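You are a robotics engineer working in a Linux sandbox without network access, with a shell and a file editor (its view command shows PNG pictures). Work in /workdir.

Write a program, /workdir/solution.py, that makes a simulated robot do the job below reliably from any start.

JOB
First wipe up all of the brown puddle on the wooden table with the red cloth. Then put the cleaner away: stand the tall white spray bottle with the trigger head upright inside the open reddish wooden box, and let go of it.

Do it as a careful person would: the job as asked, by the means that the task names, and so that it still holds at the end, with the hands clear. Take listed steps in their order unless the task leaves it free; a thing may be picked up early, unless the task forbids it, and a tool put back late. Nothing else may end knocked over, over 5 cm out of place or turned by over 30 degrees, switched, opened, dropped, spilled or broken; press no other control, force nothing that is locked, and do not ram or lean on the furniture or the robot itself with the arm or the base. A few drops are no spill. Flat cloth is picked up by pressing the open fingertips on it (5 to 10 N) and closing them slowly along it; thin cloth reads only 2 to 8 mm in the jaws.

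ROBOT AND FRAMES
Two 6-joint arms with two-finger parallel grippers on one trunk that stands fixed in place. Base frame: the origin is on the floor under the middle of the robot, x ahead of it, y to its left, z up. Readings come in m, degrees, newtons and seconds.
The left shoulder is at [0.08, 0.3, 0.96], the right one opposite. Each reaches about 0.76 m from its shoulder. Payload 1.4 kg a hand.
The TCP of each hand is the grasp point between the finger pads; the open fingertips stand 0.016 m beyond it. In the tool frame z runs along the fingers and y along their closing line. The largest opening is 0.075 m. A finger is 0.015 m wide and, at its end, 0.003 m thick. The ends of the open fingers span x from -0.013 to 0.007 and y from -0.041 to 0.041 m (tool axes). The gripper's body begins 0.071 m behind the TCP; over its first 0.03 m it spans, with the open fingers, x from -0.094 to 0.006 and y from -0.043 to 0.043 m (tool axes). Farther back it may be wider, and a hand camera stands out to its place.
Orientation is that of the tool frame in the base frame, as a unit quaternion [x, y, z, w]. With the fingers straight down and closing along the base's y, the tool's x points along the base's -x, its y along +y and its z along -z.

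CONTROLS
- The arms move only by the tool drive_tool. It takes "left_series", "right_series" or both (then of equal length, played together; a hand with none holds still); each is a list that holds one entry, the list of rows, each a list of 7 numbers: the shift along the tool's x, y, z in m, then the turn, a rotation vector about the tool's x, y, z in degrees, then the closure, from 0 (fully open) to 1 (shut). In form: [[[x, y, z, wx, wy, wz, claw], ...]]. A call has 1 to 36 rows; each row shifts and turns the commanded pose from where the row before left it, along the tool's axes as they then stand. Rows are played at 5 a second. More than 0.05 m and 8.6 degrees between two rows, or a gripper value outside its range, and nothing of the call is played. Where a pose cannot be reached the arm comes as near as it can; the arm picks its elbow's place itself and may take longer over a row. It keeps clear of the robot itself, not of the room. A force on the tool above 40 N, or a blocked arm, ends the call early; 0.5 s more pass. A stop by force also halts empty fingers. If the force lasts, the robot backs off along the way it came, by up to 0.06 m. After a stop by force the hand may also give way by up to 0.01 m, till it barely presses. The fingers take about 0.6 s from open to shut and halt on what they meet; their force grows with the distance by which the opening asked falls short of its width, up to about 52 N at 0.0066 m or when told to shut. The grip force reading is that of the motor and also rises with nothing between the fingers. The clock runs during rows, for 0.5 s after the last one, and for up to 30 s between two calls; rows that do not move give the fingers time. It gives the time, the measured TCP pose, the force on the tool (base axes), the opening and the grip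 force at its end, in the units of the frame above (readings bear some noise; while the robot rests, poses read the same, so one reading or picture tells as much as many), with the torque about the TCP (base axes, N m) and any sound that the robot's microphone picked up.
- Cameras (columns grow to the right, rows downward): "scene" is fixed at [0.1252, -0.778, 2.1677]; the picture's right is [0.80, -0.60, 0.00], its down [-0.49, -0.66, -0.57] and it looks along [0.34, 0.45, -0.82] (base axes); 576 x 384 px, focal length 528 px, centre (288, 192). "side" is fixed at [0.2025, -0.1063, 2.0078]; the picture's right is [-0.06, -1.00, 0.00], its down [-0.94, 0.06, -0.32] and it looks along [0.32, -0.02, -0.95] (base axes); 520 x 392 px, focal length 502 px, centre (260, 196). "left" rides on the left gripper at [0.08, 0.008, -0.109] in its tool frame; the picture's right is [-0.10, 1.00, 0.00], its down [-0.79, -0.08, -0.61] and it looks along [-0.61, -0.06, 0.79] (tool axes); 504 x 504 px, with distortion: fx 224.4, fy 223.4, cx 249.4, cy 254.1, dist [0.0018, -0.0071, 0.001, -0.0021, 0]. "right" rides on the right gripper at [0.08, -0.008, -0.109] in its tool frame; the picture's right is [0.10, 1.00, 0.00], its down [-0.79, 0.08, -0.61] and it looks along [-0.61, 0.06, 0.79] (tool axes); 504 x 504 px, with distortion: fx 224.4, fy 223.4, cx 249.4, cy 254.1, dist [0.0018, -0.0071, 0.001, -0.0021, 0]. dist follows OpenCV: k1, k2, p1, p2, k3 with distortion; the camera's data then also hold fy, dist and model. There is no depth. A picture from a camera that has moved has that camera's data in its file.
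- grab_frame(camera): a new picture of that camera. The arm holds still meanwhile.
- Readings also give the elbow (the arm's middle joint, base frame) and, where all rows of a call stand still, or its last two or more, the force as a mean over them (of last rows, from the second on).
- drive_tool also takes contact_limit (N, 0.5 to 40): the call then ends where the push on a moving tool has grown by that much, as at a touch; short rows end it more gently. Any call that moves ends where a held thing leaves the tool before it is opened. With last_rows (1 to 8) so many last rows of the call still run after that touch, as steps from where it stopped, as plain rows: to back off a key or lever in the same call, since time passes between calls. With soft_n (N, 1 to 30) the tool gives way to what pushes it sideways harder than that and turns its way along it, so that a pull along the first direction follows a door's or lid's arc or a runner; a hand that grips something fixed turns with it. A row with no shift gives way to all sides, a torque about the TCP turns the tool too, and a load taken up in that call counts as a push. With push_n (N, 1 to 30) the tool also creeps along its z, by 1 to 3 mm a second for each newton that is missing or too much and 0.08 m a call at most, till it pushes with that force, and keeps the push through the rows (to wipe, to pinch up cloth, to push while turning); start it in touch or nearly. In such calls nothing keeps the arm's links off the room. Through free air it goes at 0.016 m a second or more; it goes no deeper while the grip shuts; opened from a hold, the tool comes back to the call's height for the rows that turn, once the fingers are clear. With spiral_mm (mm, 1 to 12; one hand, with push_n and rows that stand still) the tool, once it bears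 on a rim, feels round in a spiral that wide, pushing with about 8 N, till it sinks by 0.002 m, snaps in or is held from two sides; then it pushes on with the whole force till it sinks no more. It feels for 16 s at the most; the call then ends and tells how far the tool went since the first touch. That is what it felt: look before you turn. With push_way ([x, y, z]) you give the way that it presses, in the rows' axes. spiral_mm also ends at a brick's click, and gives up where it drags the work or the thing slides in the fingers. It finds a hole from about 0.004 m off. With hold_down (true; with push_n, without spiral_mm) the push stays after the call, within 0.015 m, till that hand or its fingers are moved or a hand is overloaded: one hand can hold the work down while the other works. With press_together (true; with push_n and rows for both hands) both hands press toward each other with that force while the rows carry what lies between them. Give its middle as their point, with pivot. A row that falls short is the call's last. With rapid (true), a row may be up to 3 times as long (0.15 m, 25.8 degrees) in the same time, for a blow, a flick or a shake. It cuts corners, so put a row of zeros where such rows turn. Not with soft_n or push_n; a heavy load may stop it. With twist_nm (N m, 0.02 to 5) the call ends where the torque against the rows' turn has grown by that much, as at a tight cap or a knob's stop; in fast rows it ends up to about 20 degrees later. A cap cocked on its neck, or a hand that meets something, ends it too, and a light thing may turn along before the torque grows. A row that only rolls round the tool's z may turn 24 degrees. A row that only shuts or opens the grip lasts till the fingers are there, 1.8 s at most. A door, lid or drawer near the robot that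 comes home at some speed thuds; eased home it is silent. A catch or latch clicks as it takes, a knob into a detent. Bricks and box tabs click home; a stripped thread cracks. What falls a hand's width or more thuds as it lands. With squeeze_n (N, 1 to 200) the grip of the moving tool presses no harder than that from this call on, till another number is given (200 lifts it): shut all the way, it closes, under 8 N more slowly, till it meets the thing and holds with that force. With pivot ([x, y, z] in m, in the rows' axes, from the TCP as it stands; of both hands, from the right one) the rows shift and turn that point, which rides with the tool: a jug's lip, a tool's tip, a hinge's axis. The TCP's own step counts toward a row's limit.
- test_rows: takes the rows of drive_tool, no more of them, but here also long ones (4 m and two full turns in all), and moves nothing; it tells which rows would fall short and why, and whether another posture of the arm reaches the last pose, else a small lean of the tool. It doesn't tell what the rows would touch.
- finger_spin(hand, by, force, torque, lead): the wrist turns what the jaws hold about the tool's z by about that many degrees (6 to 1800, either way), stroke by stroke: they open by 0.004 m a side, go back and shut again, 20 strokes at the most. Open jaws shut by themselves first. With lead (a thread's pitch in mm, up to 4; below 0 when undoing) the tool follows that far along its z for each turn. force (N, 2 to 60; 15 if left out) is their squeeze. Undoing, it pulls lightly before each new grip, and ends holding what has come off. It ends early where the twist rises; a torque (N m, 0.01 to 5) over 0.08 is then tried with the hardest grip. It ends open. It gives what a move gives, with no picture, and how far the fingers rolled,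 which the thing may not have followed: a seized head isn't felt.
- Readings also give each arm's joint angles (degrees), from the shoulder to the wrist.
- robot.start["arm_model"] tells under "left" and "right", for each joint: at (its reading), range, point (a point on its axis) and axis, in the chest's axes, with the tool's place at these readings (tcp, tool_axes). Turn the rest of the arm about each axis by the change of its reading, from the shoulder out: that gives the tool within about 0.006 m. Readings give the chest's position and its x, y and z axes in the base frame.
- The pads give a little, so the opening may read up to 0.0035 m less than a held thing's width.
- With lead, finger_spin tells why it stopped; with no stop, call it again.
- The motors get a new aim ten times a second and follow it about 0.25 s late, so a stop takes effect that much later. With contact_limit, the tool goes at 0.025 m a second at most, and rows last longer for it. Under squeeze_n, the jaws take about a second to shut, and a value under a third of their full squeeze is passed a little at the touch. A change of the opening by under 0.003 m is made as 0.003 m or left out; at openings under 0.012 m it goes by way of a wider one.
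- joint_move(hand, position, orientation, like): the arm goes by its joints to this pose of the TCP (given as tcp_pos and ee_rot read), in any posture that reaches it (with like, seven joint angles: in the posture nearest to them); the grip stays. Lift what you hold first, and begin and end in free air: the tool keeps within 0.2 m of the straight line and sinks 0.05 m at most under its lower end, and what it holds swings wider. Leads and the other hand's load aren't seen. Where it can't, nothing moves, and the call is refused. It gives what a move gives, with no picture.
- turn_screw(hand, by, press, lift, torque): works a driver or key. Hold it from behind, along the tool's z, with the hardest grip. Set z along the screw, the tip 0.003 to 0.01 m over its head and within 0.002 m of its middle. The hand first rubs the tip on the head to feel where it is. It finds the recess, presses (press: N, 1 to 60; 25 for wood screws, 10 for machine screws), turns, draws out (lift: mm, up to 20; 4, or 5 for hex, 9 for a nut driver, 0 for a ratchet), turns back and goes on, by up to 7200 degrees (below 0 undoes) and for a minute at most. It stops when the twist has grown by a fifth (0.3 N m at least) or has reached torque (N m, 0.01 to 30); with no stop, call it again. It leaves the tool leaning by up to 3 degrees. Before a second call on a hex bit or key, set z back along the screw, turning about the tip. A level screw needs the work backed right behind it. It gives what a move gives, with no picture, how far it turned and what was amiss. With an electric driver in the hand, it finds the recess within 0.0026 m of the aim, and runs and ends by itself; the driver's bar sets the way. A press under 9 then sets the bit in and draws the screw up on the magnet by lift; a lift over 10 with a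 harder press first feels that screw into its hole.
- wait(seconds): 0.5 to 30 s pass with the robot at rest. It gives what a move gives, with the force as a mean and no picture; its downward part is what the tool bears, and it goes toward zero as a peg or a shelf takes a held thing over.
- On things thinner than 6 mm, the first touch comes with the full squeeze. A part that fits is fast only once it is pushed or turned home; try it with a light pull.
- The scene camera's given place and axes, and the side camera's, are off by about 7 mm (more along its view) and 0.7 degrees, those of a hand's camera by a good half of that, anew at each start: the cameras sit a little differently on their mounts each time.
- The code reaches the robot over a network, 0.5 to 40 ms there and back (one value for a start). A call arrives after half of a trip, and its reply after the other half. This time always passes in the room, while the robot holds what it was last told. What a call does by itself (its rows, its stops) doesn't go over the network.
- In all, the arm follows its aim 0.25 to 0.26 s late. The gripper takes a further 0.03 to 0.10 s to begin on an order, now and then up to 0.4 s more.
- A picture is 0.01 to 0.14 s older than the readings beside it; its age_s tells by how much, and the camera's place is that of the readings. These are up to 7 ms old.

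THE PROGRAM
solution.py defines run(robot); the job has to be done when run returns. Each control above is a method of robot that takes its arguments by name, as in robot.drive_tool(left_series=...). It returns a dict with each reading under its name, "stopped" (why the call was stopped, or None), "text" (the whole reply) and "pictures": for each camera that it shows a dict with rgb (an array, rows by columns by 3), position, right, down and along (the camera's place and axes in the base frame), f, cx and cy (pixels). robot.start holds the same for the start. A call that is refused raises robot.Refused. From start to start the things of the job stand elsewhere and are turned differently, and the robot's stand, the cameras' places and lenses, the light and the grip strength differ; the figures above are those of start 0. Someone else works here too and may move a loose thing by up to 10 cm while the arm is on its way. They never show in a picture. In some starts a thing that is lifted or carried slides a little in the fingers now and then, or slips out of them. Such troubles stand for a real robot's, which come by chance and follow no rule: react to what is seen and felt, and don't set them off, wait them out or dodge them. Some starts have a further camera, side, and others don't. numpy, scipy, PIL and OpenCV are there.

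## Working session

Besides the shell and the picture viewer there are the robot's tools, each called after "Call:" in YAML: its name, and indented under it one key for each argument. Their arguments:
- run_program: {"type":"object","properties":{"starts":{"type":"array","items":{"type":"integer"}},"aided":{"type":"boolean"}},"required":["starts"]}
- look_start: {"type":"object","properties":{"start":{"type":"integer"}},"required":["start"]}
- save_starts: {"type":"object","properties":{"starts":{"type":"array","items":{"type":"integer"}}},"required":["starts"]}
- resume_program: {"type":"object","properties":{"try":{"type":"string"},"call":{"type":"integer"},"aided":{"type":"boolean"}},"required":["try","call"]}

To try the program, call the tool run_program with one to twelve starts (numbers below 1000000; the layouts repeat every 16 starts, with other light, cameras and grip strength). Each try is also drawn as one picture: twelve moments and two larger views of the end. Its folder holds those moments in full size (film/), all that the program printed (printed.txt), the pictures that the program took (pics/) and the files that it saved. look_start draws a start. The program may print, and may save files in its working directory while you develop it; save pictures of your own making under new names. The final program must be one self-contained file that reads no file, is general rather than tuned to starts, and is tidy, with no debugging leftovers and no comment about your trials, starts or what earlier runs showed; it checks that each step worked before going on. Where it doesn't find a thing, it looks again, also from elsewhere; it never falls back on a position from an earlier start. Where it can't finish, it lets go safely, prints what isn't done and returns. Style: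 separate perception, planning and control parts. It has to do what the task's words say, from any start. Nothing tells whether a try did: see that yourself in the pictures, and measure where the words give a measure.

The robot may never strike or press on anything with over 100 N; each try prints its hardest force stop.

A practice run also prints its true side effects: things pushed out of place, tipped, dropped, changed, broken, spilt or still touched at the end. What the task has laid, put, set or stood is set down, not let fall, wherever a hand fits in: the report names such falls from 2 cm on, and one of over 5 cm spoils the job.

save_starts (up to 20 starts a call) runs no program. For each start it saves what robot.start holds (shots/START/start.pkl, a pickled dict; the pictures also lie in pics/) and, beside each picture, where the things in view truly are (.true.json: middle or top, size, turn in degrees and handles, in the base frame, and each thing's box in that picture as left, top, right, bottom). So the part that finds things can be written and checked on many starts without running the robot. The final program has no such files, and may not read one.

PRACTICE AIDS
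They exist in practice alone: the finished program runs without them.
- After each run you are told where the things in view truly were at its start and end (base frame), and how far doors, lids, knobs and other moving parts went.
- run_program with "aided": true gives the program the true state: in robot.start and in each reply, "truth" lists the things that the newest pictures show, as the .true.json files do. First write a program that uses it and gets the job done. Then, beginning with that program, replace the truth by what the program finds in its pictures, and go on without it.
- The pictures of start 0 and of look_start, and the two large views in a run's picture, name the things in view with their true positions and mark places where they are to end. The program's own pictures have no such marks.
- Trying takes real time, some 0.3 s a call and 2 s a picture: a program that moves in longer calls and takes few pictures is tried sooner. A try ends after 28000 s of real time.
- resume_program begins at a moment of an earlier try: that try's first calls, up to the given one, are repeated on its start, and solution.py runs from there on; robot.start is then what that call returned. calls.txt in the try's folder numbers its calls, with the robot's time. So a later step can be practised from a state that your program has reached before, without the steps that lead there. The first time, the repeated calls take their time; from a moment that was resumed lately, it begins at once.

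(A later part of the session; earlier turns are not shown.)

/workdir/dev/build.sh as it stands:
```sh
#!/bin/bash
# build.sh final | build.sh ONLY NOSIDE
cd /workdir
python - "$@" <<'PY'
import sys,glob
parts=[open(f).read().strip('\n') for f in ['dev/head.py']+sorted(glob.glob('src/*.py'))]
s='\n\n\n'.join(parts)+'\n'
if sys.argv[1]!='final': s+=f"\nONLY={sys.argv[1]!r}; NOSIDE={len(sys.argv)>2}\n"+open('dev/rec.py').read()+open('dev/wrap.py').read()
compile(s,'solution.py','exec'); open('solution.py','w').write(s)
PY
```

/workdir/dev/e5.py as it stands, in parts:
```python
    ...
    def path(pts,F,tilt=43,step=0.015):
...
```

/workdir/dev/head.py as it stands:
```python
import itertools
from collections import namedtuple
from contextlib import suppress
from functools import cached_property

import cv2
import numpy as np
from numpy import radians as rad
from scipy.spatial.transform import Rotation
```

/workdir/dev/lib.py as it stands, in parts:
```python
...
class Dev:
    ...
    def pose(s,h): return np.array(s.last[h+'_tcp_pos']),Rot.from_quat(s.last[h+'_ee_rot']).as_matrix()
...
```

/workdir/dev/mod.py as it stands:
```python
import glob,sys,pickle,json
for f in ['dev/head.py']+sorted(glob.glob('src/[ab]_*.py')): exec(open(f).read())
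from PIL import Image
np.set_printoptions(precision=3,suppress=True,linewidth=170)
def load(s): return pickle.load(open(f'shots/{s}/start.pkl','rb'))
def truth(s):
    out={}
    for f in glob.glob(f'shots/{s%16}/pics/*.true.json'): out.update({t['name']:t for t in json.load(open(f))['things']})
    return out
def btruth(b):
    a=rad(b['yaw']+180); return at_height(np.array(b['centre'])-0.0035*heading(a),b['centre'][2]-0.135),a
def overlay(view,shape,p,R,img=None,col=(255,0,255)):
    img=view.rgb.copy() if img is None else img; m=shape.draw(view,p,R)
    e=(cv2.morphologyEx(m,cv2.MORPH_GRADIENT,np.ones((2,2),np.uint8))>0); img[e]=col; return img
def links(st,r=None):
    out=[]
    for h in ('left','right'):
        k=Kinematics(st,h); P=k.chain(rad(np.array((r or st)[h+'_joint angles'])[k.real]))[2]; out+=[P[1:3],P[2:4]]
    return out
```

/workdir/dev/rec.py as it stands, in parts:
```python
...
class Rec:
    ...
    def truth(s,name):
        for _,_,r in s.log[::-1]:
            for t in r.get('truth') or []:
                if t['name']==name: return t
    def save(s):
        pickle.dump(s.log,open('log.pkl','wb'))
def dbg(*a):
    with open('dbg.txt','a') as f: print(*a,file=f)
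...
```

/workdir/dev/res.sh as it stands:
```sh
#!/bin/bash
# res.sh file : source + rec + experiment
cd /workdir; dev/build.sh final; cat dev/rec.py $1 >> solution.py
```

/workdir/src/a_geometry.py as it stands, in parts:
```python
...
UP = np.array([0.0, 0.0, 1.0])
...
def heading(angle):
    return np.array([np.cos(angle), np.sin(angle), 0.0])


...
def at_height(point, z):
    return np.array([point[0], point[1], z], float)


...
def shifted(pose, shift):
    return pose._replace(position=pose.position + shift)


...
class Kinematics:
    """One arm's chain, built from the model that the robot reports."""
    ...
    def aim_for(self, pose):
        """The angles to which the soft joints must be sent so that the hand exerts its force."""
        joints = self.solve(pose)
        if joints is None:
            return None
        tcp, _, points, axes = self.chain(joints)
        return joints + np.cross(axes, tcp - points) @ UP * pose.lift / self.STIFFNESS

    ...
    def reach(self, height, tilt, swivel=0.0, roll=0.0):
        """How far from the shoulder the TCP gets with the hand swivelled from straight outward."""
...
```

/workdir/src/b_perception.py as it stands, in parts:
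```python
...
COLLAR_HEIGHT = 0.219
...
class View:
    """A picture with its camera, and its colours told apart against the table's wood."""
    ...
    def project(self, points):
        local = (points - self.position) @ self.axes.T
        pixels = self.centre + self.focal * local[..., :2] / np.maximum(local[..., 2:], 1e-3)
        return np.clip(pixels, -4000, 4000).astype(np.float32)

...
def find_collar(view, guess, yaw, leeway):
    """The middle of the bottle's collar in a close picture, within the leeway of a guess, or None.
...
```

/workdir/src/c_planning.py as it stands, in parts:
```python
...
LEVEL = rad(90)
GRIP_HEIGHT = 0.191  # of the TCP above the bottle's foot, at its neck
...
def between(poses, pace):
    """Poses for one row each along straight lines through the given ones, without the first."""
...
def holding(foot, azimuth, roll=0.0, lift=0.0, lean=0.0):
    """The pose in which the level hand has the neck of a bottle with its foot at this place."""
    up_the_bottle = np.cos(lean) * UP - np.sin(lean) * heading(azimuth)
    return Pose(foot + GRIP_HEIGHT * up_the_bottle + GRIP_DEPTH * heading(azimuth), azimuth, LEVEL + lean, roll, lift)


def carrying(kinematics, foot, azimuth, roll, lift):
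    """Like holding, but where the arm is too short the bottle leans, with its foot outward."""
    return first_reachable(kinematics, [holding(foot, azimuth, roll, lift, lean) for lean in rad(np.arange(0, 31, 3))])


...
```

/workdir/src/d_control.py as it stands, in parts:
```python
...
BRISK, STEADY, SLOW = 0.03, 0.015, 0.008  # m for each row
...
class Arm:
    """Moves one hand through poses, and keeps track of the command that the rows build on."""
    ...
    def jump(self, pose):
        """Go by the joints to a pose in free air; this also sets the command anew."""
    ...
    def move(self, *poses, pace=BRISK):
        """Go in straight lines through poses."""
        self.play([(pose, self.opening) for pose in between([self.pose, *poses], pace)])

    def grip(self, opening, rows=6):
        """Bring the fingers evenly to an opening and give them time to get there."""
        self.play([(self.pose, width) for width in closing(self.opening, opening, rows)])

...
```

View /workdir/runs/023_start20/film.png

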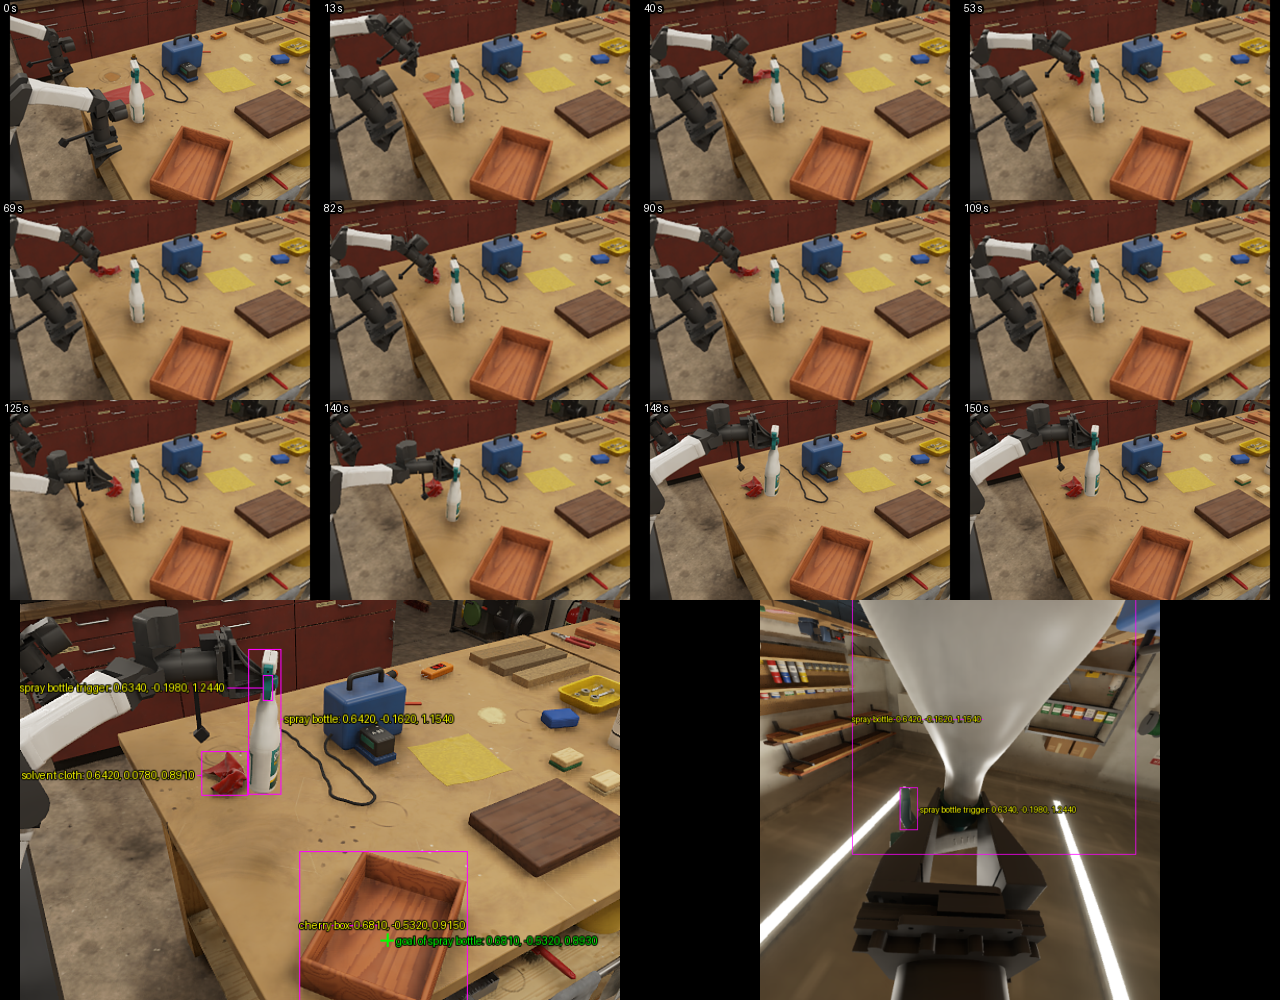

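```bash
cd /workdir && cat > /tmp/q.py <<'E'
import sys; sys.path.insert(0,'dev')
from mod import *
log=pickle.load(open('runs/023_start20/log.pkl','rb'))
l0=pickle.load(open('runs/020_start20/log.pkl','rb'))
ims=[]
def crop(r,cam,rad_=45,z=5):
    v=View(r['pictures'][cam]); p=v.project(np.array(r['right_tcp_pos'])).astype(int)
    return cv2.resize(v.rgb[p[1]-rad_:p[1]+rad_,p[0]-rad_-15:p[0]+rad_],None,fx=z,fy=z,interpolation=cv2.INTER_CUBIC)
a=[crop(log[35][2],'scene'),crop(log[34][2],'side')]
b=[cv2.resize(l0[39][2]['pictures']['right']['rgb'][130:400,95:410],(525,450),interpolation=cv2.INTER_CUBIC),cv2.resize(log[36][2]['pictures']['right']['rgb'][130:400,95:410],(525,450),interpolation=cv2.INTER_CUBIC)]
im=np.vstack([np.hstack(a),np.hstack(b)])
Image.fromarray((255*(im/255)**0.6).astype(np.uint8)).save('v/z.png')
E
python /tmp/q.py
```

```text
Traceback (most recent call last):
  File "/tmp/q.py", line 9, in <module>
    a=[crop(log[35][2],'scene'),crop(log[34][2],'side')]
       ~~~~^^^^^^^^^^^^^^^^^^^^
  File "/tmp/q.py", line 7, in crop
    v=View(r['pictures'][cam]); p=v.project(np.array(r['right_tcp_pos'])).astype(int)
                                                     ~^^^^^^^^^^^^^^^^^
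KeyError: 'right_tcp_pos'
```

View /workdir/v/z.png

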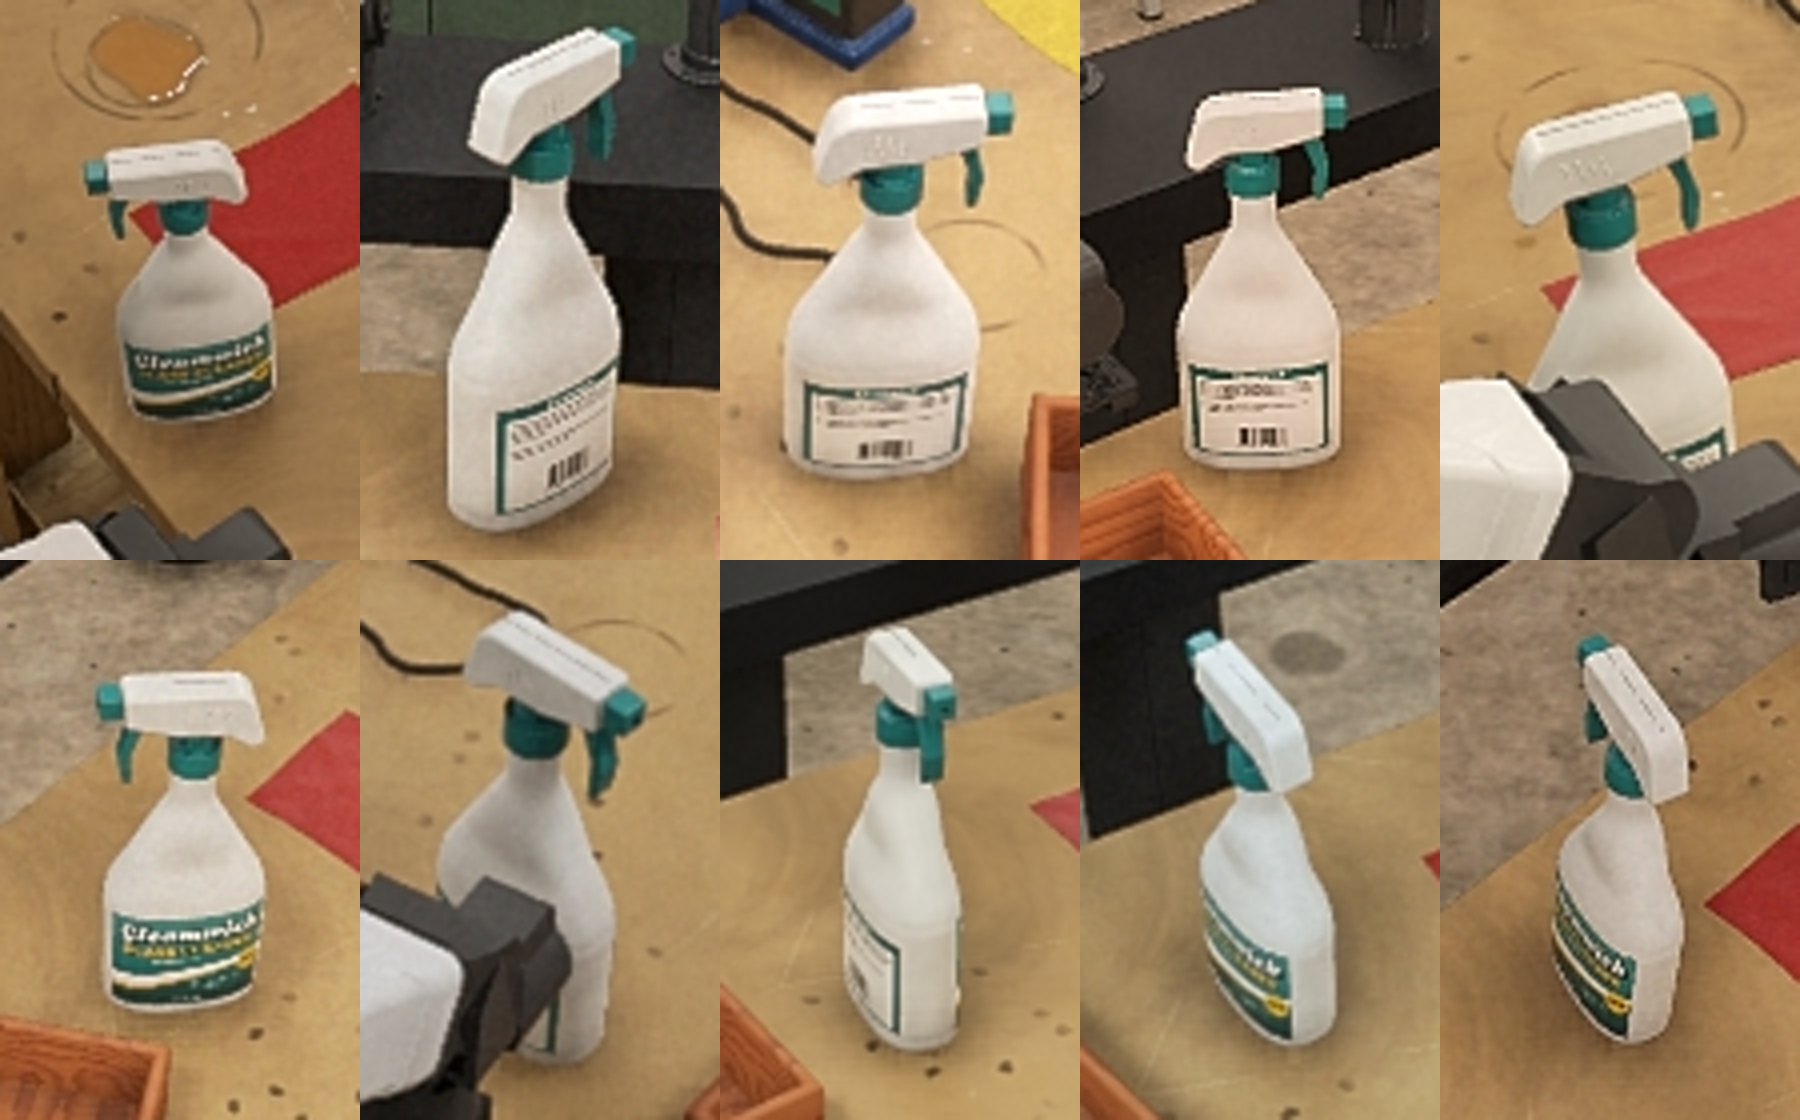

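```bash
cd /workdir && sed -i "s/np.array(r\['right_tcp_pos'\])/np.array(log[33][2]['right_tcp_pos'])/" /tmp/q.py && python /tmp/q.py
```

```text
(no output)
```

View /workdir/v/z.png

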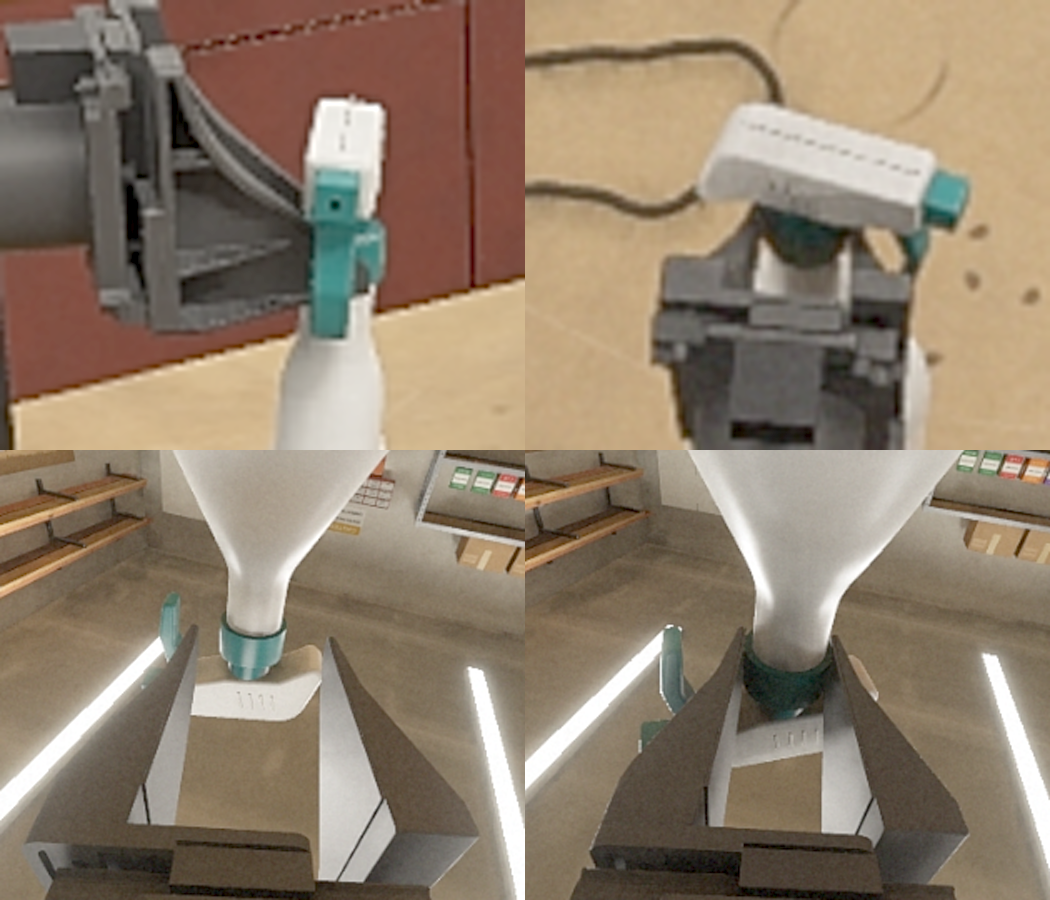

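```bash
cd /workdir && sed -n '/choose_approach/,$p' runs/020_start23/dbg.txt | head -14 | cut -c1-200; cat > dev/r2.py <<'E'
def run(robot):
    robot=Rec(robot)
    A=Arm(robot,'right'); k=A.kinematics; g=lambda c:robot.grab_frame(camera=c)
    az=A.pose.azimuth; A.opening=0.075
    b=robot.truth('spray bottle') or {'centre':[0.626,-0.153,1.015]}
    c=find_collar(View(g('right')['pictures']['right']),np.array([*b['centre'][:2],0.88+COLLAR_HEIGHT]),rad(187),0.05)
    dbg(c); foot=c.position-COLLAR_HEIGHT*UP; roll=float(np.arcsin(c.axis @ np.cross(heading(az), UP)))
    A.jump(A.pose)
    for dd in (-0.009,-0.005,0,0.006):
        for dz in (0.012,0.008,0.004,0,-0.004,-0.008,-0.012):
            p=holding(foot+dz*UP+dd*heading(az),az,roll)
            A.move(p,pace=SLOW); A.grip(0.0,3)
            rel=A.position-foot
            dbg('RES depth %.4f height %.4f width %.4f'%(rel@heading(az),rel[2],A.width))
            A.grip(0.045,2)
        g('side')
    robot.save()
E
dev/res.sh dev/r2.py
```

```text
    choose_approach ('psi', -8, 'noz', -180, 0.075)
#33 t=103.2 drive right n=4 [0.3103, -0.2997, 1.0195] az 0.1 tilt 20.0 F [0.8, 0.4, 0.2] w 0.075 0.0
#34 t=106.1 drive right n=12 [0.4537, -0.1737, 1.1006] az 5.8 tilt 90.2 F [0.2, -1.9, 3.3] w 0.075 0.0
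#35 look right spray bott [0.626, -0.153, 1.015] yaw 7.0 tilt 0 cherry box [0.728, -0.373, 0.915] yaw 106.0 tilt 0
    find_collar [ 0.609 -0.16   1.12 ] yaw -174 m 0.80 [-0.036 -0.074]
#36 t=108.1 drive right n=5 [0.512, -0.1698, 1.0894] az 5.9 tilt 89.5 F [-2.9, 0.0, 1.2] w 0.075 0.0
#37 look right spray bott [0.626, -0.153, 1.015] yaw 7.0 tilt 0 cherry box [0.728, -0.373, 0.915] yaw 106.0 tilt 0
    find_collar [ 0.609 -0.161  1.115] yaw -173 m 0.85 [-0.056 -0.068]
#38 t=110.2 drive right n=7 [0.5609, -0.1654, 1.0867] az 5.8 tilt 89.9 F [-5.1, -0.2, -0.4] w 0.075 0.2
#39 look right spray bott [0.626, -0.153, 1.015] yaw 7.0 tilt 0 cherry box [0.728, -0.373, 0.915] yaw 106.0 tilt 0
    find_collar [ 0.608 -0.16   1.111] yaw -175 m 0.87 [-0.065 -0.065]
#40 t=112.3 drive right n=7 [0.6097, -0.1591, 1.0868] az 5.8 tilt 90.7 F [-6.1, -0.9, -1.6] w 0.075 0.0
#41 t=115.4 drive right n=8 [0.61, -0.1579, 1.0874] az 6.5 tilt 90.6 F [-4.1, -0.2, 0.6] w 0.0297 52.1
#42 look side spray bott [0.626, -0.155, 1.015] yaw 7.0 tilt 1 cherry box [0.728, -0.373, 0.915] yaw 106.0 tilt 0
```

Call:
resume_program:
  try: "020_start23"
  call: 38
  aided: true

```text
start 23: the program ran to its end; ended at 230 s after 90 calls; force stops 0; side effects: none; picture: runs/024_start23/film.png
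truly, at the start (base frame, m): solvent cloth middle [0.683, 0.058, 0.881], its own corners [[0.573, 0.129, 0.881], [0.574, -0.01, 0.881], [0.79, -0.008, 0.881], [0.789, 0.13, 0.881]], 100% lying open; spray bottle middle [0.626, -0.153, 1.015], turned 7.0 degrees; cherry box middle [0.728, -0.373, 0.915], turned 106.0 degrees; spray bottle trigger middle [0.589, -0.158, 1.105], turned to -0.0 degrees (shut 0.0, open 20.0)
truly, at the end (base frame, m): solvent cloth middle [0.667, 0.113, 0.888], its own corners [[0.628, 0.135, 0.884], [0.647, 0.144, 0.881], [0.657, 0.061, 0.881], [0.751, 0.136, 0.894]], 31% lying open; spray bottle middle [0.625, -0.154, 1.015], turned 8.0 degrees; cherry box middle [0.728, -0.373, 0.915], turned 106.0 degrees; spray bottle trigger middle [0.589, -0.159, 1.105], turned to -0.0 degrees (shut 0.0, open 20.0); inflator hose middle [0.879, 0.069, 0.885]
truly, parts that move: spray bottle trigger turns from 0 (shut) to 20 (open) degrees: -0 at the start, -0 to -0 on the way, -0 at the end; inflator pressure dial turns from 0 (shut) to 180 (open) degrees: 0 at the start, 0 to 0 on the way, 0 at the end; inflator switch turns from 0 (shut) to 50 (open) degrees: -0 at the start, -0 to -0 on the way, -0 at the end
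```

```bash
cd /workdir && grep -E "RES|look|Sight" $(ls -d runs/* | tail -1)/dbg.txt | cut -c1-200
```

```text
#1 look right spray bott [0.626, -0.153, 1.015] yaw 7.0 tilt 0 cherry box [0.728, -0.373, 0.915] yaw 106.0 tilt 0
Sighting(position=array([ 0.608, -0.16 ,  1.111]), yaw=np.float64(3.2449124472912048), match=0.8610845337638915, axis=array([-0.069, -0.068,  0.995]))
RES depth -0.0061 height 0.2059 width 0.0280
RES depth -0.0051 height 0.2034 width 0.0286
RES depth -0.0051 height 0.2023 width 0.0288
RES depth -0.0044 height 0.1986 width 0.0294
RES depth -0.0054 height 0.1945 width 0.0297
RES depth -0.0051 height 0.1886 width 0.0311
RES depth -0.0042 height 0.1853 width 0.0325
#24 look side spray bott [0.625, -0.153, 1.015] yaw 7.0 tilt 0 cherry box [0.728, -0.373, 0.915] yaw 106.0 tilt 0
RES depth -0.0002 height 0.1950 width 0.0300
RES depth 0.0002 height 0.1963 width 0.0297
RES depth 0.0004 height 0.1971 width 0.0294
RES depth -0.0005 height 0.1953 width 0.0297
RES depth -0.0006 height 0.1941 width 0.0300
RES depth -0.0010 height 0.1893 width 0.0311
RES depth -0.0007 height 0.1857 width 0.0325
#46 look side spray bott [0.625, -0.153, 1.015] yaw 7.0 tilt 0 cherry box [0.728, -0.373, 0.915] yaw 106.0 tilt 0
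RES depth 0.0048 height 0.2001 width 0.0311
RES depth 0.0048 height 0.1995 width 0.0311
RES depth 0.0043 height 0.1995 width 0.0308
RES depth 0.0044 height 0.1996 width 0.0308
RES depth 0.0045 height 0.1943 width 0.0297
RES depth 0.0047 height 0.1901 width 0.0308
RES depth 0.0044 height 0.1859 width 0.0322
#68 look side spray bott [0.625, -0.154, 1.015] yaw 8.0 tilt 0 cherry box [0.728, -0.373, 0.915] yaw 106.0 tilt 0
RES depth 0.0101 height 0.2007 width 0.0322
RES depth 0.0101 height 0.2012 width 0.0322
RES depth 0.0101 height 0.2014 width 0.0322
RES depth 0.0099 height 0.1976 width 0.0322
RES depth 0.0099 height 0.1947 width 0.0314
RES depth 0.0104 height 0.1910 width 0.0308
RES depth 0.0098 height 0.1866 width 0.0322
#90 look side spray bott [0.625, -0.154, 1.015] yaw 8.0 tilt 0 cherry box [0.728, -0.373, 0.915] yaw 106.0 tilt 0
```

```bash
cd /workdir && sed -n '/choose_approach/,$p' runs/016_start1/dbg.txt | head -12 | cut -c1-200; cat > dev/r2.py <<'E'
GRIP_DEPTH=-0.002; GRIP_HEIGHT=0.201
def run(robot):
    robot=Rec(robot)
    A=Arm(robot,'right'); k=A.kinematics; g=lambda c:robot.grab_frame(camera=c)
    az=A.pose.azimuth; A.opening=A.width
    v=View(g('right')['pictures']['right']); b=robot.truth('spray bottle')
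    c=find_collar(v,np.array([*b['centre'][:2],0.88+COLLAR_HEIGHT]),rad(b['yaw']+180),0.05)
    dbg(c); foot=c.position-COLLAR_HEIGHT*UP; roll=float(np.arcsin(c.axis @ np.cross(heading(az), UP)))
    A.jump(A.pose)
    want=holding(foot,az,roll); p=want
    for i in range(5):
        A.move(p,pace=SLOW); e=want.position-A.position; dbg('err',e)
        if np.linalg.norm(e)<0.002: break
        p=shifted(p,e)
    A.grip(0.0); rel=A.position-foot
    dbg('RES depth %.4f height %.4f width %.4f'%(rel@heading(az),rel[2],A.width))
    try:
        for p in between([A.pose,holding(foot,az,roll,7.0),holding(foot+0.16*UP,az,roll,7.0)],0.012):
            A.jump(p); g('side')
    except Setback as e: dbg(e)
    g('scene'); g('right'); robot.wait(seconds=1); g('scene'); g('side')
    robot.save()
E
dev/res.sh dev/r2.py
```

```text
    choose_approach ('psi', -7, 'noz', -180, 0.075)
#30 t=90.9 drive right n=4 [0.3111, -0.3002, 1.0201] az 0.1 tilt 20.3 F [0.4, 0.1, -0.5] w 0.075
#31 t=93.8 drive right n=12 [0.5097, -0.0302, 1.0932] az 22.0 tilt 89.4 F [-5.8, -3.5, -1.3] w 0.075
#32 look right spray bott [0.668, 0.03, 1.015] yaw 25.0 tilt 0 cherry box [0.752, -0.25, 0.915] yaw 168.0 tilt 0
    find_collar [0.676 0.03  1.099] yaw -158 m 0.84 [ 0.019 -0.038]
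#33 t=95.8 drive right n=6 [0.5863, -0.0074, 1.0712] az 22.2 tilt 89.9 F [-6.8, -3.2, -0.6] w 0.075
#34 look right spray bott [0.668, 0.03, 1.015] yaw 25.0 tilt 0 cherry box [0.752, -0.25, 0.915] yaw 168.0 tilt 0
    find_collar [0.675 0.026 1.097] yaw -158 m 0.92 [-0.013 -0.046]
#35 t=97.7 drive right n=6 [0.6292, 0.009, 1.0729] az 22.2 tilt 90.5 F [-5.3, -3.4, -0.9] w 0.075
#36 look right spray bott [0.668, 0.03, 1.015] yaw 25.0 tilt 0 cherry box [0.752, -0.25, 0.915] yaw 168.0 tilt 0
    find_collar [0.677 0.027 1.099] yaw -156 m 0.84 [-0.011 -0.054]
#37 t=99.9 drive right n=7 [0.6791, 0.0291, 1.0773] az 22.3 tilt 90.6 F [-10.8, -5.7, -1.9] w 0.075
```

Call:
resume_program:
  try: "016_start1"
  call: 38
  aided: true

```text
start 1: the program ran to its end; ended at 120 s after 39 calls; force stops 0; side effects: spray cleaner is still touched; picture: runs/025_start1/film.png
truly, at the start (base frame, m): solvent cloth middle [0.683, 0.258, 0.881], its own corners [[0.573, 0.329, 0.881], [0.574, 0.19, 0.881], [0.79, 0.192, 0.881], [0.789, 0.33, 0.881]], 100% lying open; spray bottle middle [0.668, 0.03, 1.015], turned 25.0 degrees; cherry box middle [0.752, -0.25, 0.915], turned 168.0 degrees; spray bottle trigger middle [0.635, 0.014, 1.105], turned to -0.0 degrees (shut 0.0, open 20.0)
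truly, at the end (base frame, m): solvent cloth middle [0.701, 0.285, 0.888], its own corners [[0.644, 0.315, 0.882], [0.68, 0.293, 0.885], [0.801, 0.247, 0.881], [0.744, 0.366, 0.881]], 44% lying open; spray bottle middle [0.667, 0.022, 1.104], turned 27.0 degrees; cherry box middle [0.752, -0.25, 0.915], turned 168.0 degrees; spray bottle trigger middle [0.641, 0.006, 1.196], turned to -0.0 degrees (shut 0.0, open 20.0); inflator hose middle [0.879, 0.269, 0.885]
truly, parts that move: spray bottle trigger turns from 0 (shut) to 20 (open) degrees: -0 at the start, -0 to -0 on the way, -0 at the end; inflator pressure dial turns from 0 (shut) to 180 (open) degrees: 0 at the start, 0 to 0 on the way, 0 at the end; inflator switch turns from 0 (shut) to 50 (open) degrees: -0 at the start, -0 to -0 on the way, -0 at the end
```

```bash
cd /workdir && cat > dev/short.sh <<'E'
#!/bin/bash
sed -e 's/ cherry box.*//' -e 's/spray bott //' ${1:-$(ls -d runs/* | tail -1)}/dbg.txt | awk '/look side/{printf "   |%s\n", substr($0,index($0,"side")+4); next} {printf "%s%s", (n++?"\n":""), $0}' | grep -v '^$' | cut -c1-240
E
chmod +x dev/short.sh; dev/short.sh
```

```text
#1 look right [0.671, 0.028, 1.016] yaw 27.0 tilt 1
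Sighting(position=array([0.682, 0.026, 1.096]), yaw=np.float64(3.600597295084533), match=0.7747624620549711, axis=array([ 0.036, -0.045,  0.998]))
#2 t=103.2 joint right n=0 [0.6785, 0.0308, 1.079] az 23.1 tilt 90.6 F [0.3, -0.1, -0.3] w 0.0315 57.0
#3 t=104.7 drive right n=1 [0.6795, 0.0291, 1.0789] az 23.7 tilt 90.6 F [6.4, 4.5, 0.3] w 0.0315 57.1
err [ 0.    -0.004 -0.001]
#4 t=105.4 drive right n=1 [0.6792, 0.0286, 1.0789] az 24.0 tilt 90.7 F [6.4, 4.7, 0.5] w 0.0315 56.1
err [ 0.001 -0.003 -0.001]
#5 t=106.1 drive right n=1 [0.6792, 0.0272, 1.0786] az 24.3 tilt 90.8 F [5.3, 4.0, 0.5] w 0.0315 56.0
err [ 0.001 -0.002 -0.   ]
#6 t=108.3 drive right n=8 [0.6792, 0.0271, 1.0786] az 24.4 tilt 90.9 F [3.8, 4.1, 0.1] w 0.0315 55.9
RES depth -0.0019 height 0.2014 width 0.0315
#7 t=109.0 joint right n=0 [0.6793, 0.0269, 1.0791] az 24.2 tilt 91.0 F [-0.2, 1.1, -2.0] w 0.0315 56.4   | [0.671, 0.026, 1.016] yaw 28.0 tilt 1
#9 t=109.7 joint right n=0 [0.6792, 0.027, 1.0803] az 24.1 tilt 91.1 F [4.3, 3.4, -2.8] w 0.0315 56.6   | [0.671, 0.026, 1.016] yaw 28.0 tilt 1
#11 t=110.5 joint right n=0 [0.6793, 0.027, 1.0809] az 24.1 tilt 91.2 F [2.9, 1.8, -2.7] w 0.0315 56.5   | [0.671, 0.026, 1.016] yaw 28.0 tilt 1
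#13 t=111.2 joint right n=0 [0.6794, 0.0268, 1.0818] az 24.0 tilt 91.3 F [4.8, 3.1, -5.4] w 0.0315 55.9   | [0.671, 0.026, 1.016] yaw 28.0 tilt 2
#15 t=112.0 joint right n=0 [0.6795, 0.0262, 1.0827] az 23.9 tilt 91.4 F [-0.9, -0.2, -8.9] w 0.0315 56.8   | [0.671, 0.026, 1.016] yaw 28.0 tilt 2
#17 t=112.7 joint right n=0 [0.6785, 0.0281, 1.083] az 23.9 tilt 91.5 F [1.1, 1.1, -6.9] w 0.0315 56.6   | [0.671, 0.025, 1.016] yaw 27.0 tilt 2
#19 t=113.5 joint right n=0 [0.6787, 0.0262, 1.0837] az 23.7 tilt 89.6 F [-8.5, -4.7, -11.5] w 0.0315 56.2   | [0.669, 0.024, 1.017] yaw 27.0 tilt 3
#21 t=114.2 joint right n=0 [0.6788, 0.0262, 1.0944] az 23.5 tilt 89.2 F [-4.6, -3.6, -9.0] w 0.0315 56.4   | [0.669, 0.023, 1.027] yaw 27.0 tilt 3
#23 t=115.0 joint right n=0 [0.6786, 0.026, 1.1036] az 23.5 tilt 89.0 F [-6.7, -3.1, -10.7] w 0.0315 56.2   | [0.669, 0.023, 1.036] yaw 27.0 tilt 3
#25 t=115.7 joint right n=0 [0.6783, 0.0251, 1.1229] az 23.5 tilt 89.7 F [-7.7, -4.5, -11.6] w 0.0315 56.1   | [0.669, 0.023, 1.056] yaw 27.0 tilt 3
#27 t=116.5 joint right n=0 [0.6776, 0.0254, 1.1325] az 23.5 tilt 89.5 F [-8.5, -4.8, -11.4] w 0.0315 56.8   | [0.669, 0.023, 1.066] yaw 27.0 tilt 3
#29 t=117.3 joint right n=0 [0.6779, 0.0244, 1.1453] az 23.4 tilt 89.7 F [-18.6, -8.7, -15.1] w 0.0315 56.2   | [0.669, 0.023, 1.079] yaw 27.0 tilt 3
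#31 t=118.1 joint right n=0 [0.6777, 0.026, 1.1573] az 23.5 tilt 89.7 F [-15.5, -10.4, -15.2] w 0.0315 56.4   | [0.669, 0.023, 1.091] yaw 27.0 tilt 3
#33 t=118.9 joint right n=0 [0.6777, 0.0251, 1.1699] az 23.4 tilt 89.8 F [-14.1, -7.2, -14.3] w 0.0315 55.9   | [0.669, 0.023, 1.103] yaw 27.0 tilt 3
a pose is out of reach
#35 look scene [0.669, 0.023, 1.103] yaw 27.0 tilt 3
#36 look right [0.669, 0.023, 1.103] yaw 27.0 tilt 3
#37 t=120.4 wait right n=0 [0.6776, 0.025, 1.1702] az 23.5 tilt 89.9 F [-8.8, -4.4, -11.4] w 0.0315 55.3
#38 look scene [0.667, 0.022, 1.104] yaw 27.0 tilt 4   | [0.667, 0.022, 1.104] yaw 27.0 tilt 4
```

Call:
resume_program:
  try: "016_start1"
  call: 35
  aided: true

```text
start 1: the program ran to its end; ended at 114 s after 30 calls; force stops 0; side effects: none; picture: runs/026_start1/film.png
truly, at the start (base frame, m): solvent cloth middle [0.683, 0.258, 0.881], its own corners [[0.573, 0.329, 0.881], [0.574, 0.19, 0.881], [0.79, 0.192, 0.881], [0.789, 0.33, 0.881]], 100% lying open; spray bottle middle [0.668, 0.03, 1.015], turned 25.0 degrees; cherry box middle [0.752, -0.25, 0.915], turned 168.0 degrees; spray bottle trigger middle [0.635, 0.014, 1.105], turned to -0.0 degrees (shut 0.0, open 20.0)
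truly, at the end (base frame, m): solvent cloth middle [0.701, 0.285, 0.888], its own corners [[0.644, 0.315, 0.882], [0.68, 0.293, 0.885], [0.801, 0.247, 0.881], [0.744, 0.366, 0.881]], 44% lying open; spray bottle middle [0.659, 0.025, 1.015], turned 24.0 degrees; cherry box middle [0.752, -0.25, 0.915], turned 168.0 degrees; spray bottle trigger middle [0.626, 0.01, 1.105], turned to -0.0 degrees (shut 0.0, open 20.0); inflator hose middle [0.879, 0.269, 0.885]
truly, parts that move: spray bottle trigger turns from 0 (shut) to 20 (open) degrees: -0 at the start, -0 to -0 on the way, -0 at the end; inflator pressure dial turns from 0 (shut) to 180 (open) degrees: 0 at the start, 0 to 0 on the way, 0 at the end; inflator switch turns from 0 (shut) to 50 (open) degrees: -0 at the start, -0 to -0 on the way, -0 at the end
```

```bash
cd /workdir && dev/short.sh
```

```text
#1 look right [0.668, 0.03, 1.015] yaw 25.0 tilt 0
Sighting(position=array([0.678, 0.027, 1.098]), yaw=np.float64(3.56450419535218), match=0.8368460806119193, axis=array([-0.004, -0.051,  0.999]))
#2 t=98.6 joint right n=0 [0.6291, 0.0097, 1.0738] az 22.8 tilt 90.5 F [0.5, 1.6, 0.6] w 0.075 0.0
#3 t=100.8 drive right n=7 [0.673, 0.0272, 1.0859] az 23.2 tilt 90.8 F [-12.4, -6.3, -1.8] w 0.075 0.0
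err [ 0.003 -0.001 -0.006]
#4 t=101.5 drive right n=1 [0.6754, 0.0265, 1.0782] az 23.1 tilt 90.1 F [-2.6, -0.9, 0.4] w 0.075 0.1
err [0.    0.    0.002]
#5 t=102.2 drive right n=1 [0.6762, 0.0269, 1.082] az 23.1 tilt 90.5 F [-5.7, -3.6, -0.5] w 0.075 0.1
err [-0.    -0.    -0.002]
#6 t=105.1 drive right n=8 [0.6758, 0.0278, 1.0828] az 23.6 tilt 90.5 F [-6.2, -3.0, -0.4] w 0.032 56.5
RES depth -0.0015 height 0.2036 width 0.0320
#7 t=105.8 joint right n=0 [0.6755, 0.0282, 1.0835] az 23.4 tilt 90.5 F [-7.9, -4.8, -2.6] w 0.032 56.6   | [0.669, 0.027, 1.015] yaw 25.0 tilt 1
#9 t=106.6 joint right n=0 [0.6755, 0.028, 1.0847] az 23.6 tilt 90.7 F [-5.7, -2.4, -3.6] w 0.032 57.1   | [0.669, 0.027, 1.015] yaw 25.0 tilt 1
#11 t=107.3 joint right n=0 [0.6757, 0.0277, 1.0856] az 23.5 tilt 90.9 F [-0.6, 0.4, -2.9] w 0.032 56.8   | [0.669, 0.027, 1.015] yaw 25.0 tilt 1
#13 t=108.1 joint right n=0 [0.6756, 0.028, 1.086] az 23.5 tilt 90.9 F [-4.8, -2.8, -5.0] w 0.032 56.6   | [0.669, 0.027, 1.015] yaw 25.0 tilt 1
#15 t=108.8 joint right n=0 [0.6751, 0.0283, 1.087] az 23.4 tilt 91.1 F [0.3, -0.6, -4.7] w 0.032 57.3   | [0.669, 0.027, 1.015] yaw 25.0 tilt 1
#17 t=109.5 joint right n=0 [0.6756, 0.0269, 1.088] az 23.4 tilt 91.2 F [7.8, 4.4, -4.1] w 0.032 56.4   | [0.669, 0.027, 1.015] yaw 25.0 tilt 1
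#19 t=110.3 joint right n=0 [0.6753, 0.0269, 1.0878] az 23.3 tilt 90.2 F [-12.3, -6.7, -11.3] w 0.032 56.7   | [0.668, 0.026, 1.016] yaw 25.0 tilt 1
#21 t=111.0 joint right n=0 [0.6743, 0.0273, 1.0933] az 23.4 tilt 88.8 F [-7.7, -4.1, -10.9] w 0.032 57.1   | [0.666, 0.025, 1.021] yaw 25.0 tilt 3
#23 t=111.8 joint right n=0 [0.6745, 0.0271, 1.1661] az 23.2 tilt 98.4 F [0.5, 0.9, -2.4] w 0.0327 0.1   | [0.664, 0.028, 1.016] yaw 24.0 tilt 2
#25 t=112.4 joint right n=0 [0.67, 0.0248, 1.1918] az 23.3 tilt 101.9 F [0.2, -0.1, 0.8] w 0.0 43.6 stopped (right hand): the held thing left the tool; the commanded pose is now the measured one
stopped (right hand): the held thing left the tool; the commanded pose is now the measured one
#26 look scene [0.659, 0.025, 1.015] yaw 24.0 tilt 0
#27 look right [0.66, 0.025, 1.015] yaw 24.0 tilt 0
#28 t=113.9 wait right n=0 [0.67, 0.025, 1.1917] az 23.3 tilt 101.9 F [0.2, -0.4, 0.6] w 0.0 43.5
#29 look scene [0.659, 0.025, 1.015] yaw 24.0 tilt 0   | [0.659, 0.025, 1.015] yaw 24.0 tilt 0
```

```bash
cd /workdir && cat > /tmp/q.py <<'E'
import sys; sys.path.insert(0,'dev')
from mod import *
exec(open('src/c_planning.py').read())
log=pickle.load(open('runs/025_start1/log.pkl','rb'))
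for name,k,r in log[-14:]:
    if name=='joint_move': print(np.round(k['position'],3),np.round(k['like'],1),'->',r['right_joint angles'])
k=Kinematics(log[0][2],'right')
for sw in (0,20,45):
    out=[]
    for h in (0,0.04,0.08,0.12,0.14,0.16):
        for r in np.arange(0.76,0.4,-0.002):
            a=k.aim_for(holding(at_height(k.shoulder+r*heading(0),0.88+h),rad(sw),0,7.0))
            if a is not None and a[2]>rad(30): break
        out.append((h,round(r,3),round(k.reach(0.88+h+GRIP_HEIGHT,LEVEL,rad(sw)),3)))
    print(sw,out)
E
python /tmp/q.py; cat > dev/r2.py <<'E'
def run(robot):
    robot=Rec(robot)
    A=Arm(robot,'right'); k=A.kinematics; g=lambda c:robot.grab_frame(camera=c)
    A.opening=0.0
    foot=np.array([0.559,-0.228,0.876]); az=rad(28.8); roll=rad(0)
    H=lambda f,dz,a=az: carrying(k,f+dz*UP,a,roll,7.0)
    box=np.array([0.713,-0.528,0.876])
    for t in (0.2,0.4,0.6,0.7,0.8,0.85,0.9,0.93,0.96,1,1.03,1.06):
        p=H(foot+t*(box-foot),0.16,az+t*(rad(16)-az)); dbg(t,np.degrees(k.aim_for(p)))
        try: A.jump(p)
        except Setback as e: dbg(e)
    robot.save()
E
dev/res.sh dev/r2.py
```

```text
[0.668 0.019 1.237] [ 28.8  42.8   0.   46.8 -15.   95.5   3.3] -> [28.8, 45.6, 0.0, 50.4, -5.5, 95.3, 3.3]
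[0.667 0.018 1.248] [ 28.8  43.6   0.   42.8 -11.8  95.5   3.3] -> [28.8, 46.2, 0.0, 46.5, -2.4, 95.3, 3.3]
[0.666 0.018 1.259] [28.8 44.8  0.  37.9 -8.1 95.5  3.3] -> [28.9, 47.5, 0.0, 41.6, 1.2, 95.3, 3.3]
[0.665 0.017 1.27 ] [28.8 46.7  0.  31.8 -3.9 95.5  3.3] -> [28.8, 49.1, 0.0, 35.9, 5.1, 95.4, 3.3]
0 [(0, np.float64(0.74), 0.745), (0.04, np.float64(0.724), 0.731), (0.08, np.float64(0.706), 0.712), (0.12, np.float64(0.684), 0.689), (0.14, np.float64(0.67), 0.676), (0.16, np.float64(0.654), 0.661)]
20 [(0, np.float64(0.728), 0.732), (0.04, np.float64(0.712), 0.718), (0.08, np.float64(0.694), 0.7), (0.12, np.float64(0.67), 0.676), (0.14, np.float64(0.656), 0.662), (0.16, np.float64(0.642), 0.648)]
45 [(0, np.float64(0.682), 0.684), (0.04, np.float64(0.666), 0.67), (0.08, np.float64(0.648), 0.651), (0.12, np.float64(0.624), 0.626), (0.14, np.float64(0.61), 0.614), (0.16, np.float64(0.594), 0.598)]
```

Call:
resume_program:
  try: "020_start18"
  call: 46
  aided: true

```text
start 18: the program ran to its end; ended at 124 s after 12 calls; force stops 0; side effects: spray cleaner is still touched; picture: runs/027_start18/film.png
truly, at the start (base frame, m): solvent cloth middle [0.683, 0.008, 0.881], its own corners [[0.573, 0.079, 0.881], [0.574, -0.06, 0.881], [0.79, -0.058, 0.881], [0.789, 0.08, 0.881]], 100% lying open; spray bottle middle [0.559, -0.228, 1.015], turned 114.0 degrees; cherry box middle [0.712, -0.525, 0.915], turned 40.0 degrees; spray bottle trigger middle [0.574, -0.262, 1.105], turned to -0.0 degrees (shut 0.0, open 20.0)
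truly, at the end (base frame, m): solvent cloth middle [0.659, 0.086, 0.887], its own corners [[0.584, 0.065, 0.881], [0.607, 0.093, 0.889], [0.697, 0.149, 0.881], [0.699, 0.152, 0.886]], 36% lying open; spray bottle middle [0.68, -0.562, 1.147], turned 100.0 degrees; cherry box middle [0.712, -0.525, 0.915], turned 40.0 degrees; spray bottle trigger middle [0.672, -0.604, 1.235], turned to -0.0 degrees (shut 0.0, open 20.0)
truly, parts that move: spray bottle trigger turns from 0 (shut) to 20 (open) degrees: -0 at the start, -0 to -0 on the way, -0 at the end
```

```bash
cd /workdir && dev/short.sh
```

```text
0.2 [ -8.751   8.018  79.18  -10.471  55.007   0.   ]
#1 t=114.6 joint right n=0 [0.5939, -0.289, 1.2199] az 25.4 tilt 89.0 F [-9.6, 3.0, -14.6] w 0.0317 55.7
0.4 [-15.284  17.061  67.437  -7.611  51.034   0.012]
#2 t=115.5 joint right n=0 [0.6241, -0.3488, 1.2218] az 22.9 tilt 89.2 F [-9.3, 3.0, -13.9] w 0.0317 55.6
0.6 [-20.645  29.233  49.182  -1.427  48.233  -0.007]
#3 t=116.4 joint right n=0 [0.6555, -0.4082, 1.2229] az 20.3 tilt 89.8 F [-11.9, 4.7, -14.3] w 0.0317 55.8
0.7 [-22.958  38.301  33.836   4.889  47.202  -0.005]
#4 t=117.3 joint right n=0 [0.6703, -0.436, 1.2237] az 19.5 tilt 89.5 F [-15.9, 6.9, -17.6] w 0.0317 55.4
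0.8 [-25.992  42.948  28.986   0.924  45.871   2.944]
#5 t=118.1 joint right n=0 [0.6779, -0.4712, 1.2186] az 18.1 tilt 91.6 F [-14.8, 6.5, -16.2] w 0.0317 55.4
0.85 [-27.864  41.704  34.988  -8.162  45.265   6.126]
#6 t=118.9 joint right n=0 [0.6806, -0.4892, 1.2091] az 17.3 tilt 94.1 F [10.0, -4.4, -2.3] w 0.0317 55.4
0.9 [-29.64   41.733  38.744 -16.352  44.961   9.492]
#7 t=119.7 joint right n=0 [0.6774, -0.5073, 1.2137] az 16.7 tilt 97.4 F [2.9, -1.6, -4.7] w 0.0317 56.3
0.93 [-30.146  45.514  31.873 -13.294  44.848   9.532]
#8 t=120.5 joint right n=0 [0.6781, -0.5122, 1.2228] az 16.8 tilt 98.4 F [-11.0, 7.8, -12.5] w 0.0317 56.0
0.96 [-31.476  43.762  38.986 -23.077  44.933  12.992]
#9 t=121.3 joint right n=0 [0.6793, -0.5286, 1.2031] az 15.8 tilt 99.9 F [9.4, -4.7, -4.4] w 0.0317 55.8
1 [-32.094  49.155  29.041 -18.568  44.84   13.04 ]
#10 t=122.2 joint right n=0 [0.6788, -0.534, 1.2253] az 15.9 tilt 101.6 F [6.4, -3.8, -2.5] w 0.0317 55.4
1.03 [-33.33   47.835  35.507 -28.115  45.215  16.546]
#11 t=123.0 joint right n=0 [0.6789, -0.5499, 1.2055] az 15.2 tilt 103.2 F [-7.2, 6.2, -9.6] w 0.0317 56.0
1.06 [-34.502  47.939  39.296 -36.323  45.834  20.038]
#12 t=123.9 joint right n=0 [0.6741, -0.5599, 1.2074] az 15.1 tilt 106.3 F [5.2, -2.9, -3.9] w 0.0317 55.8
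```

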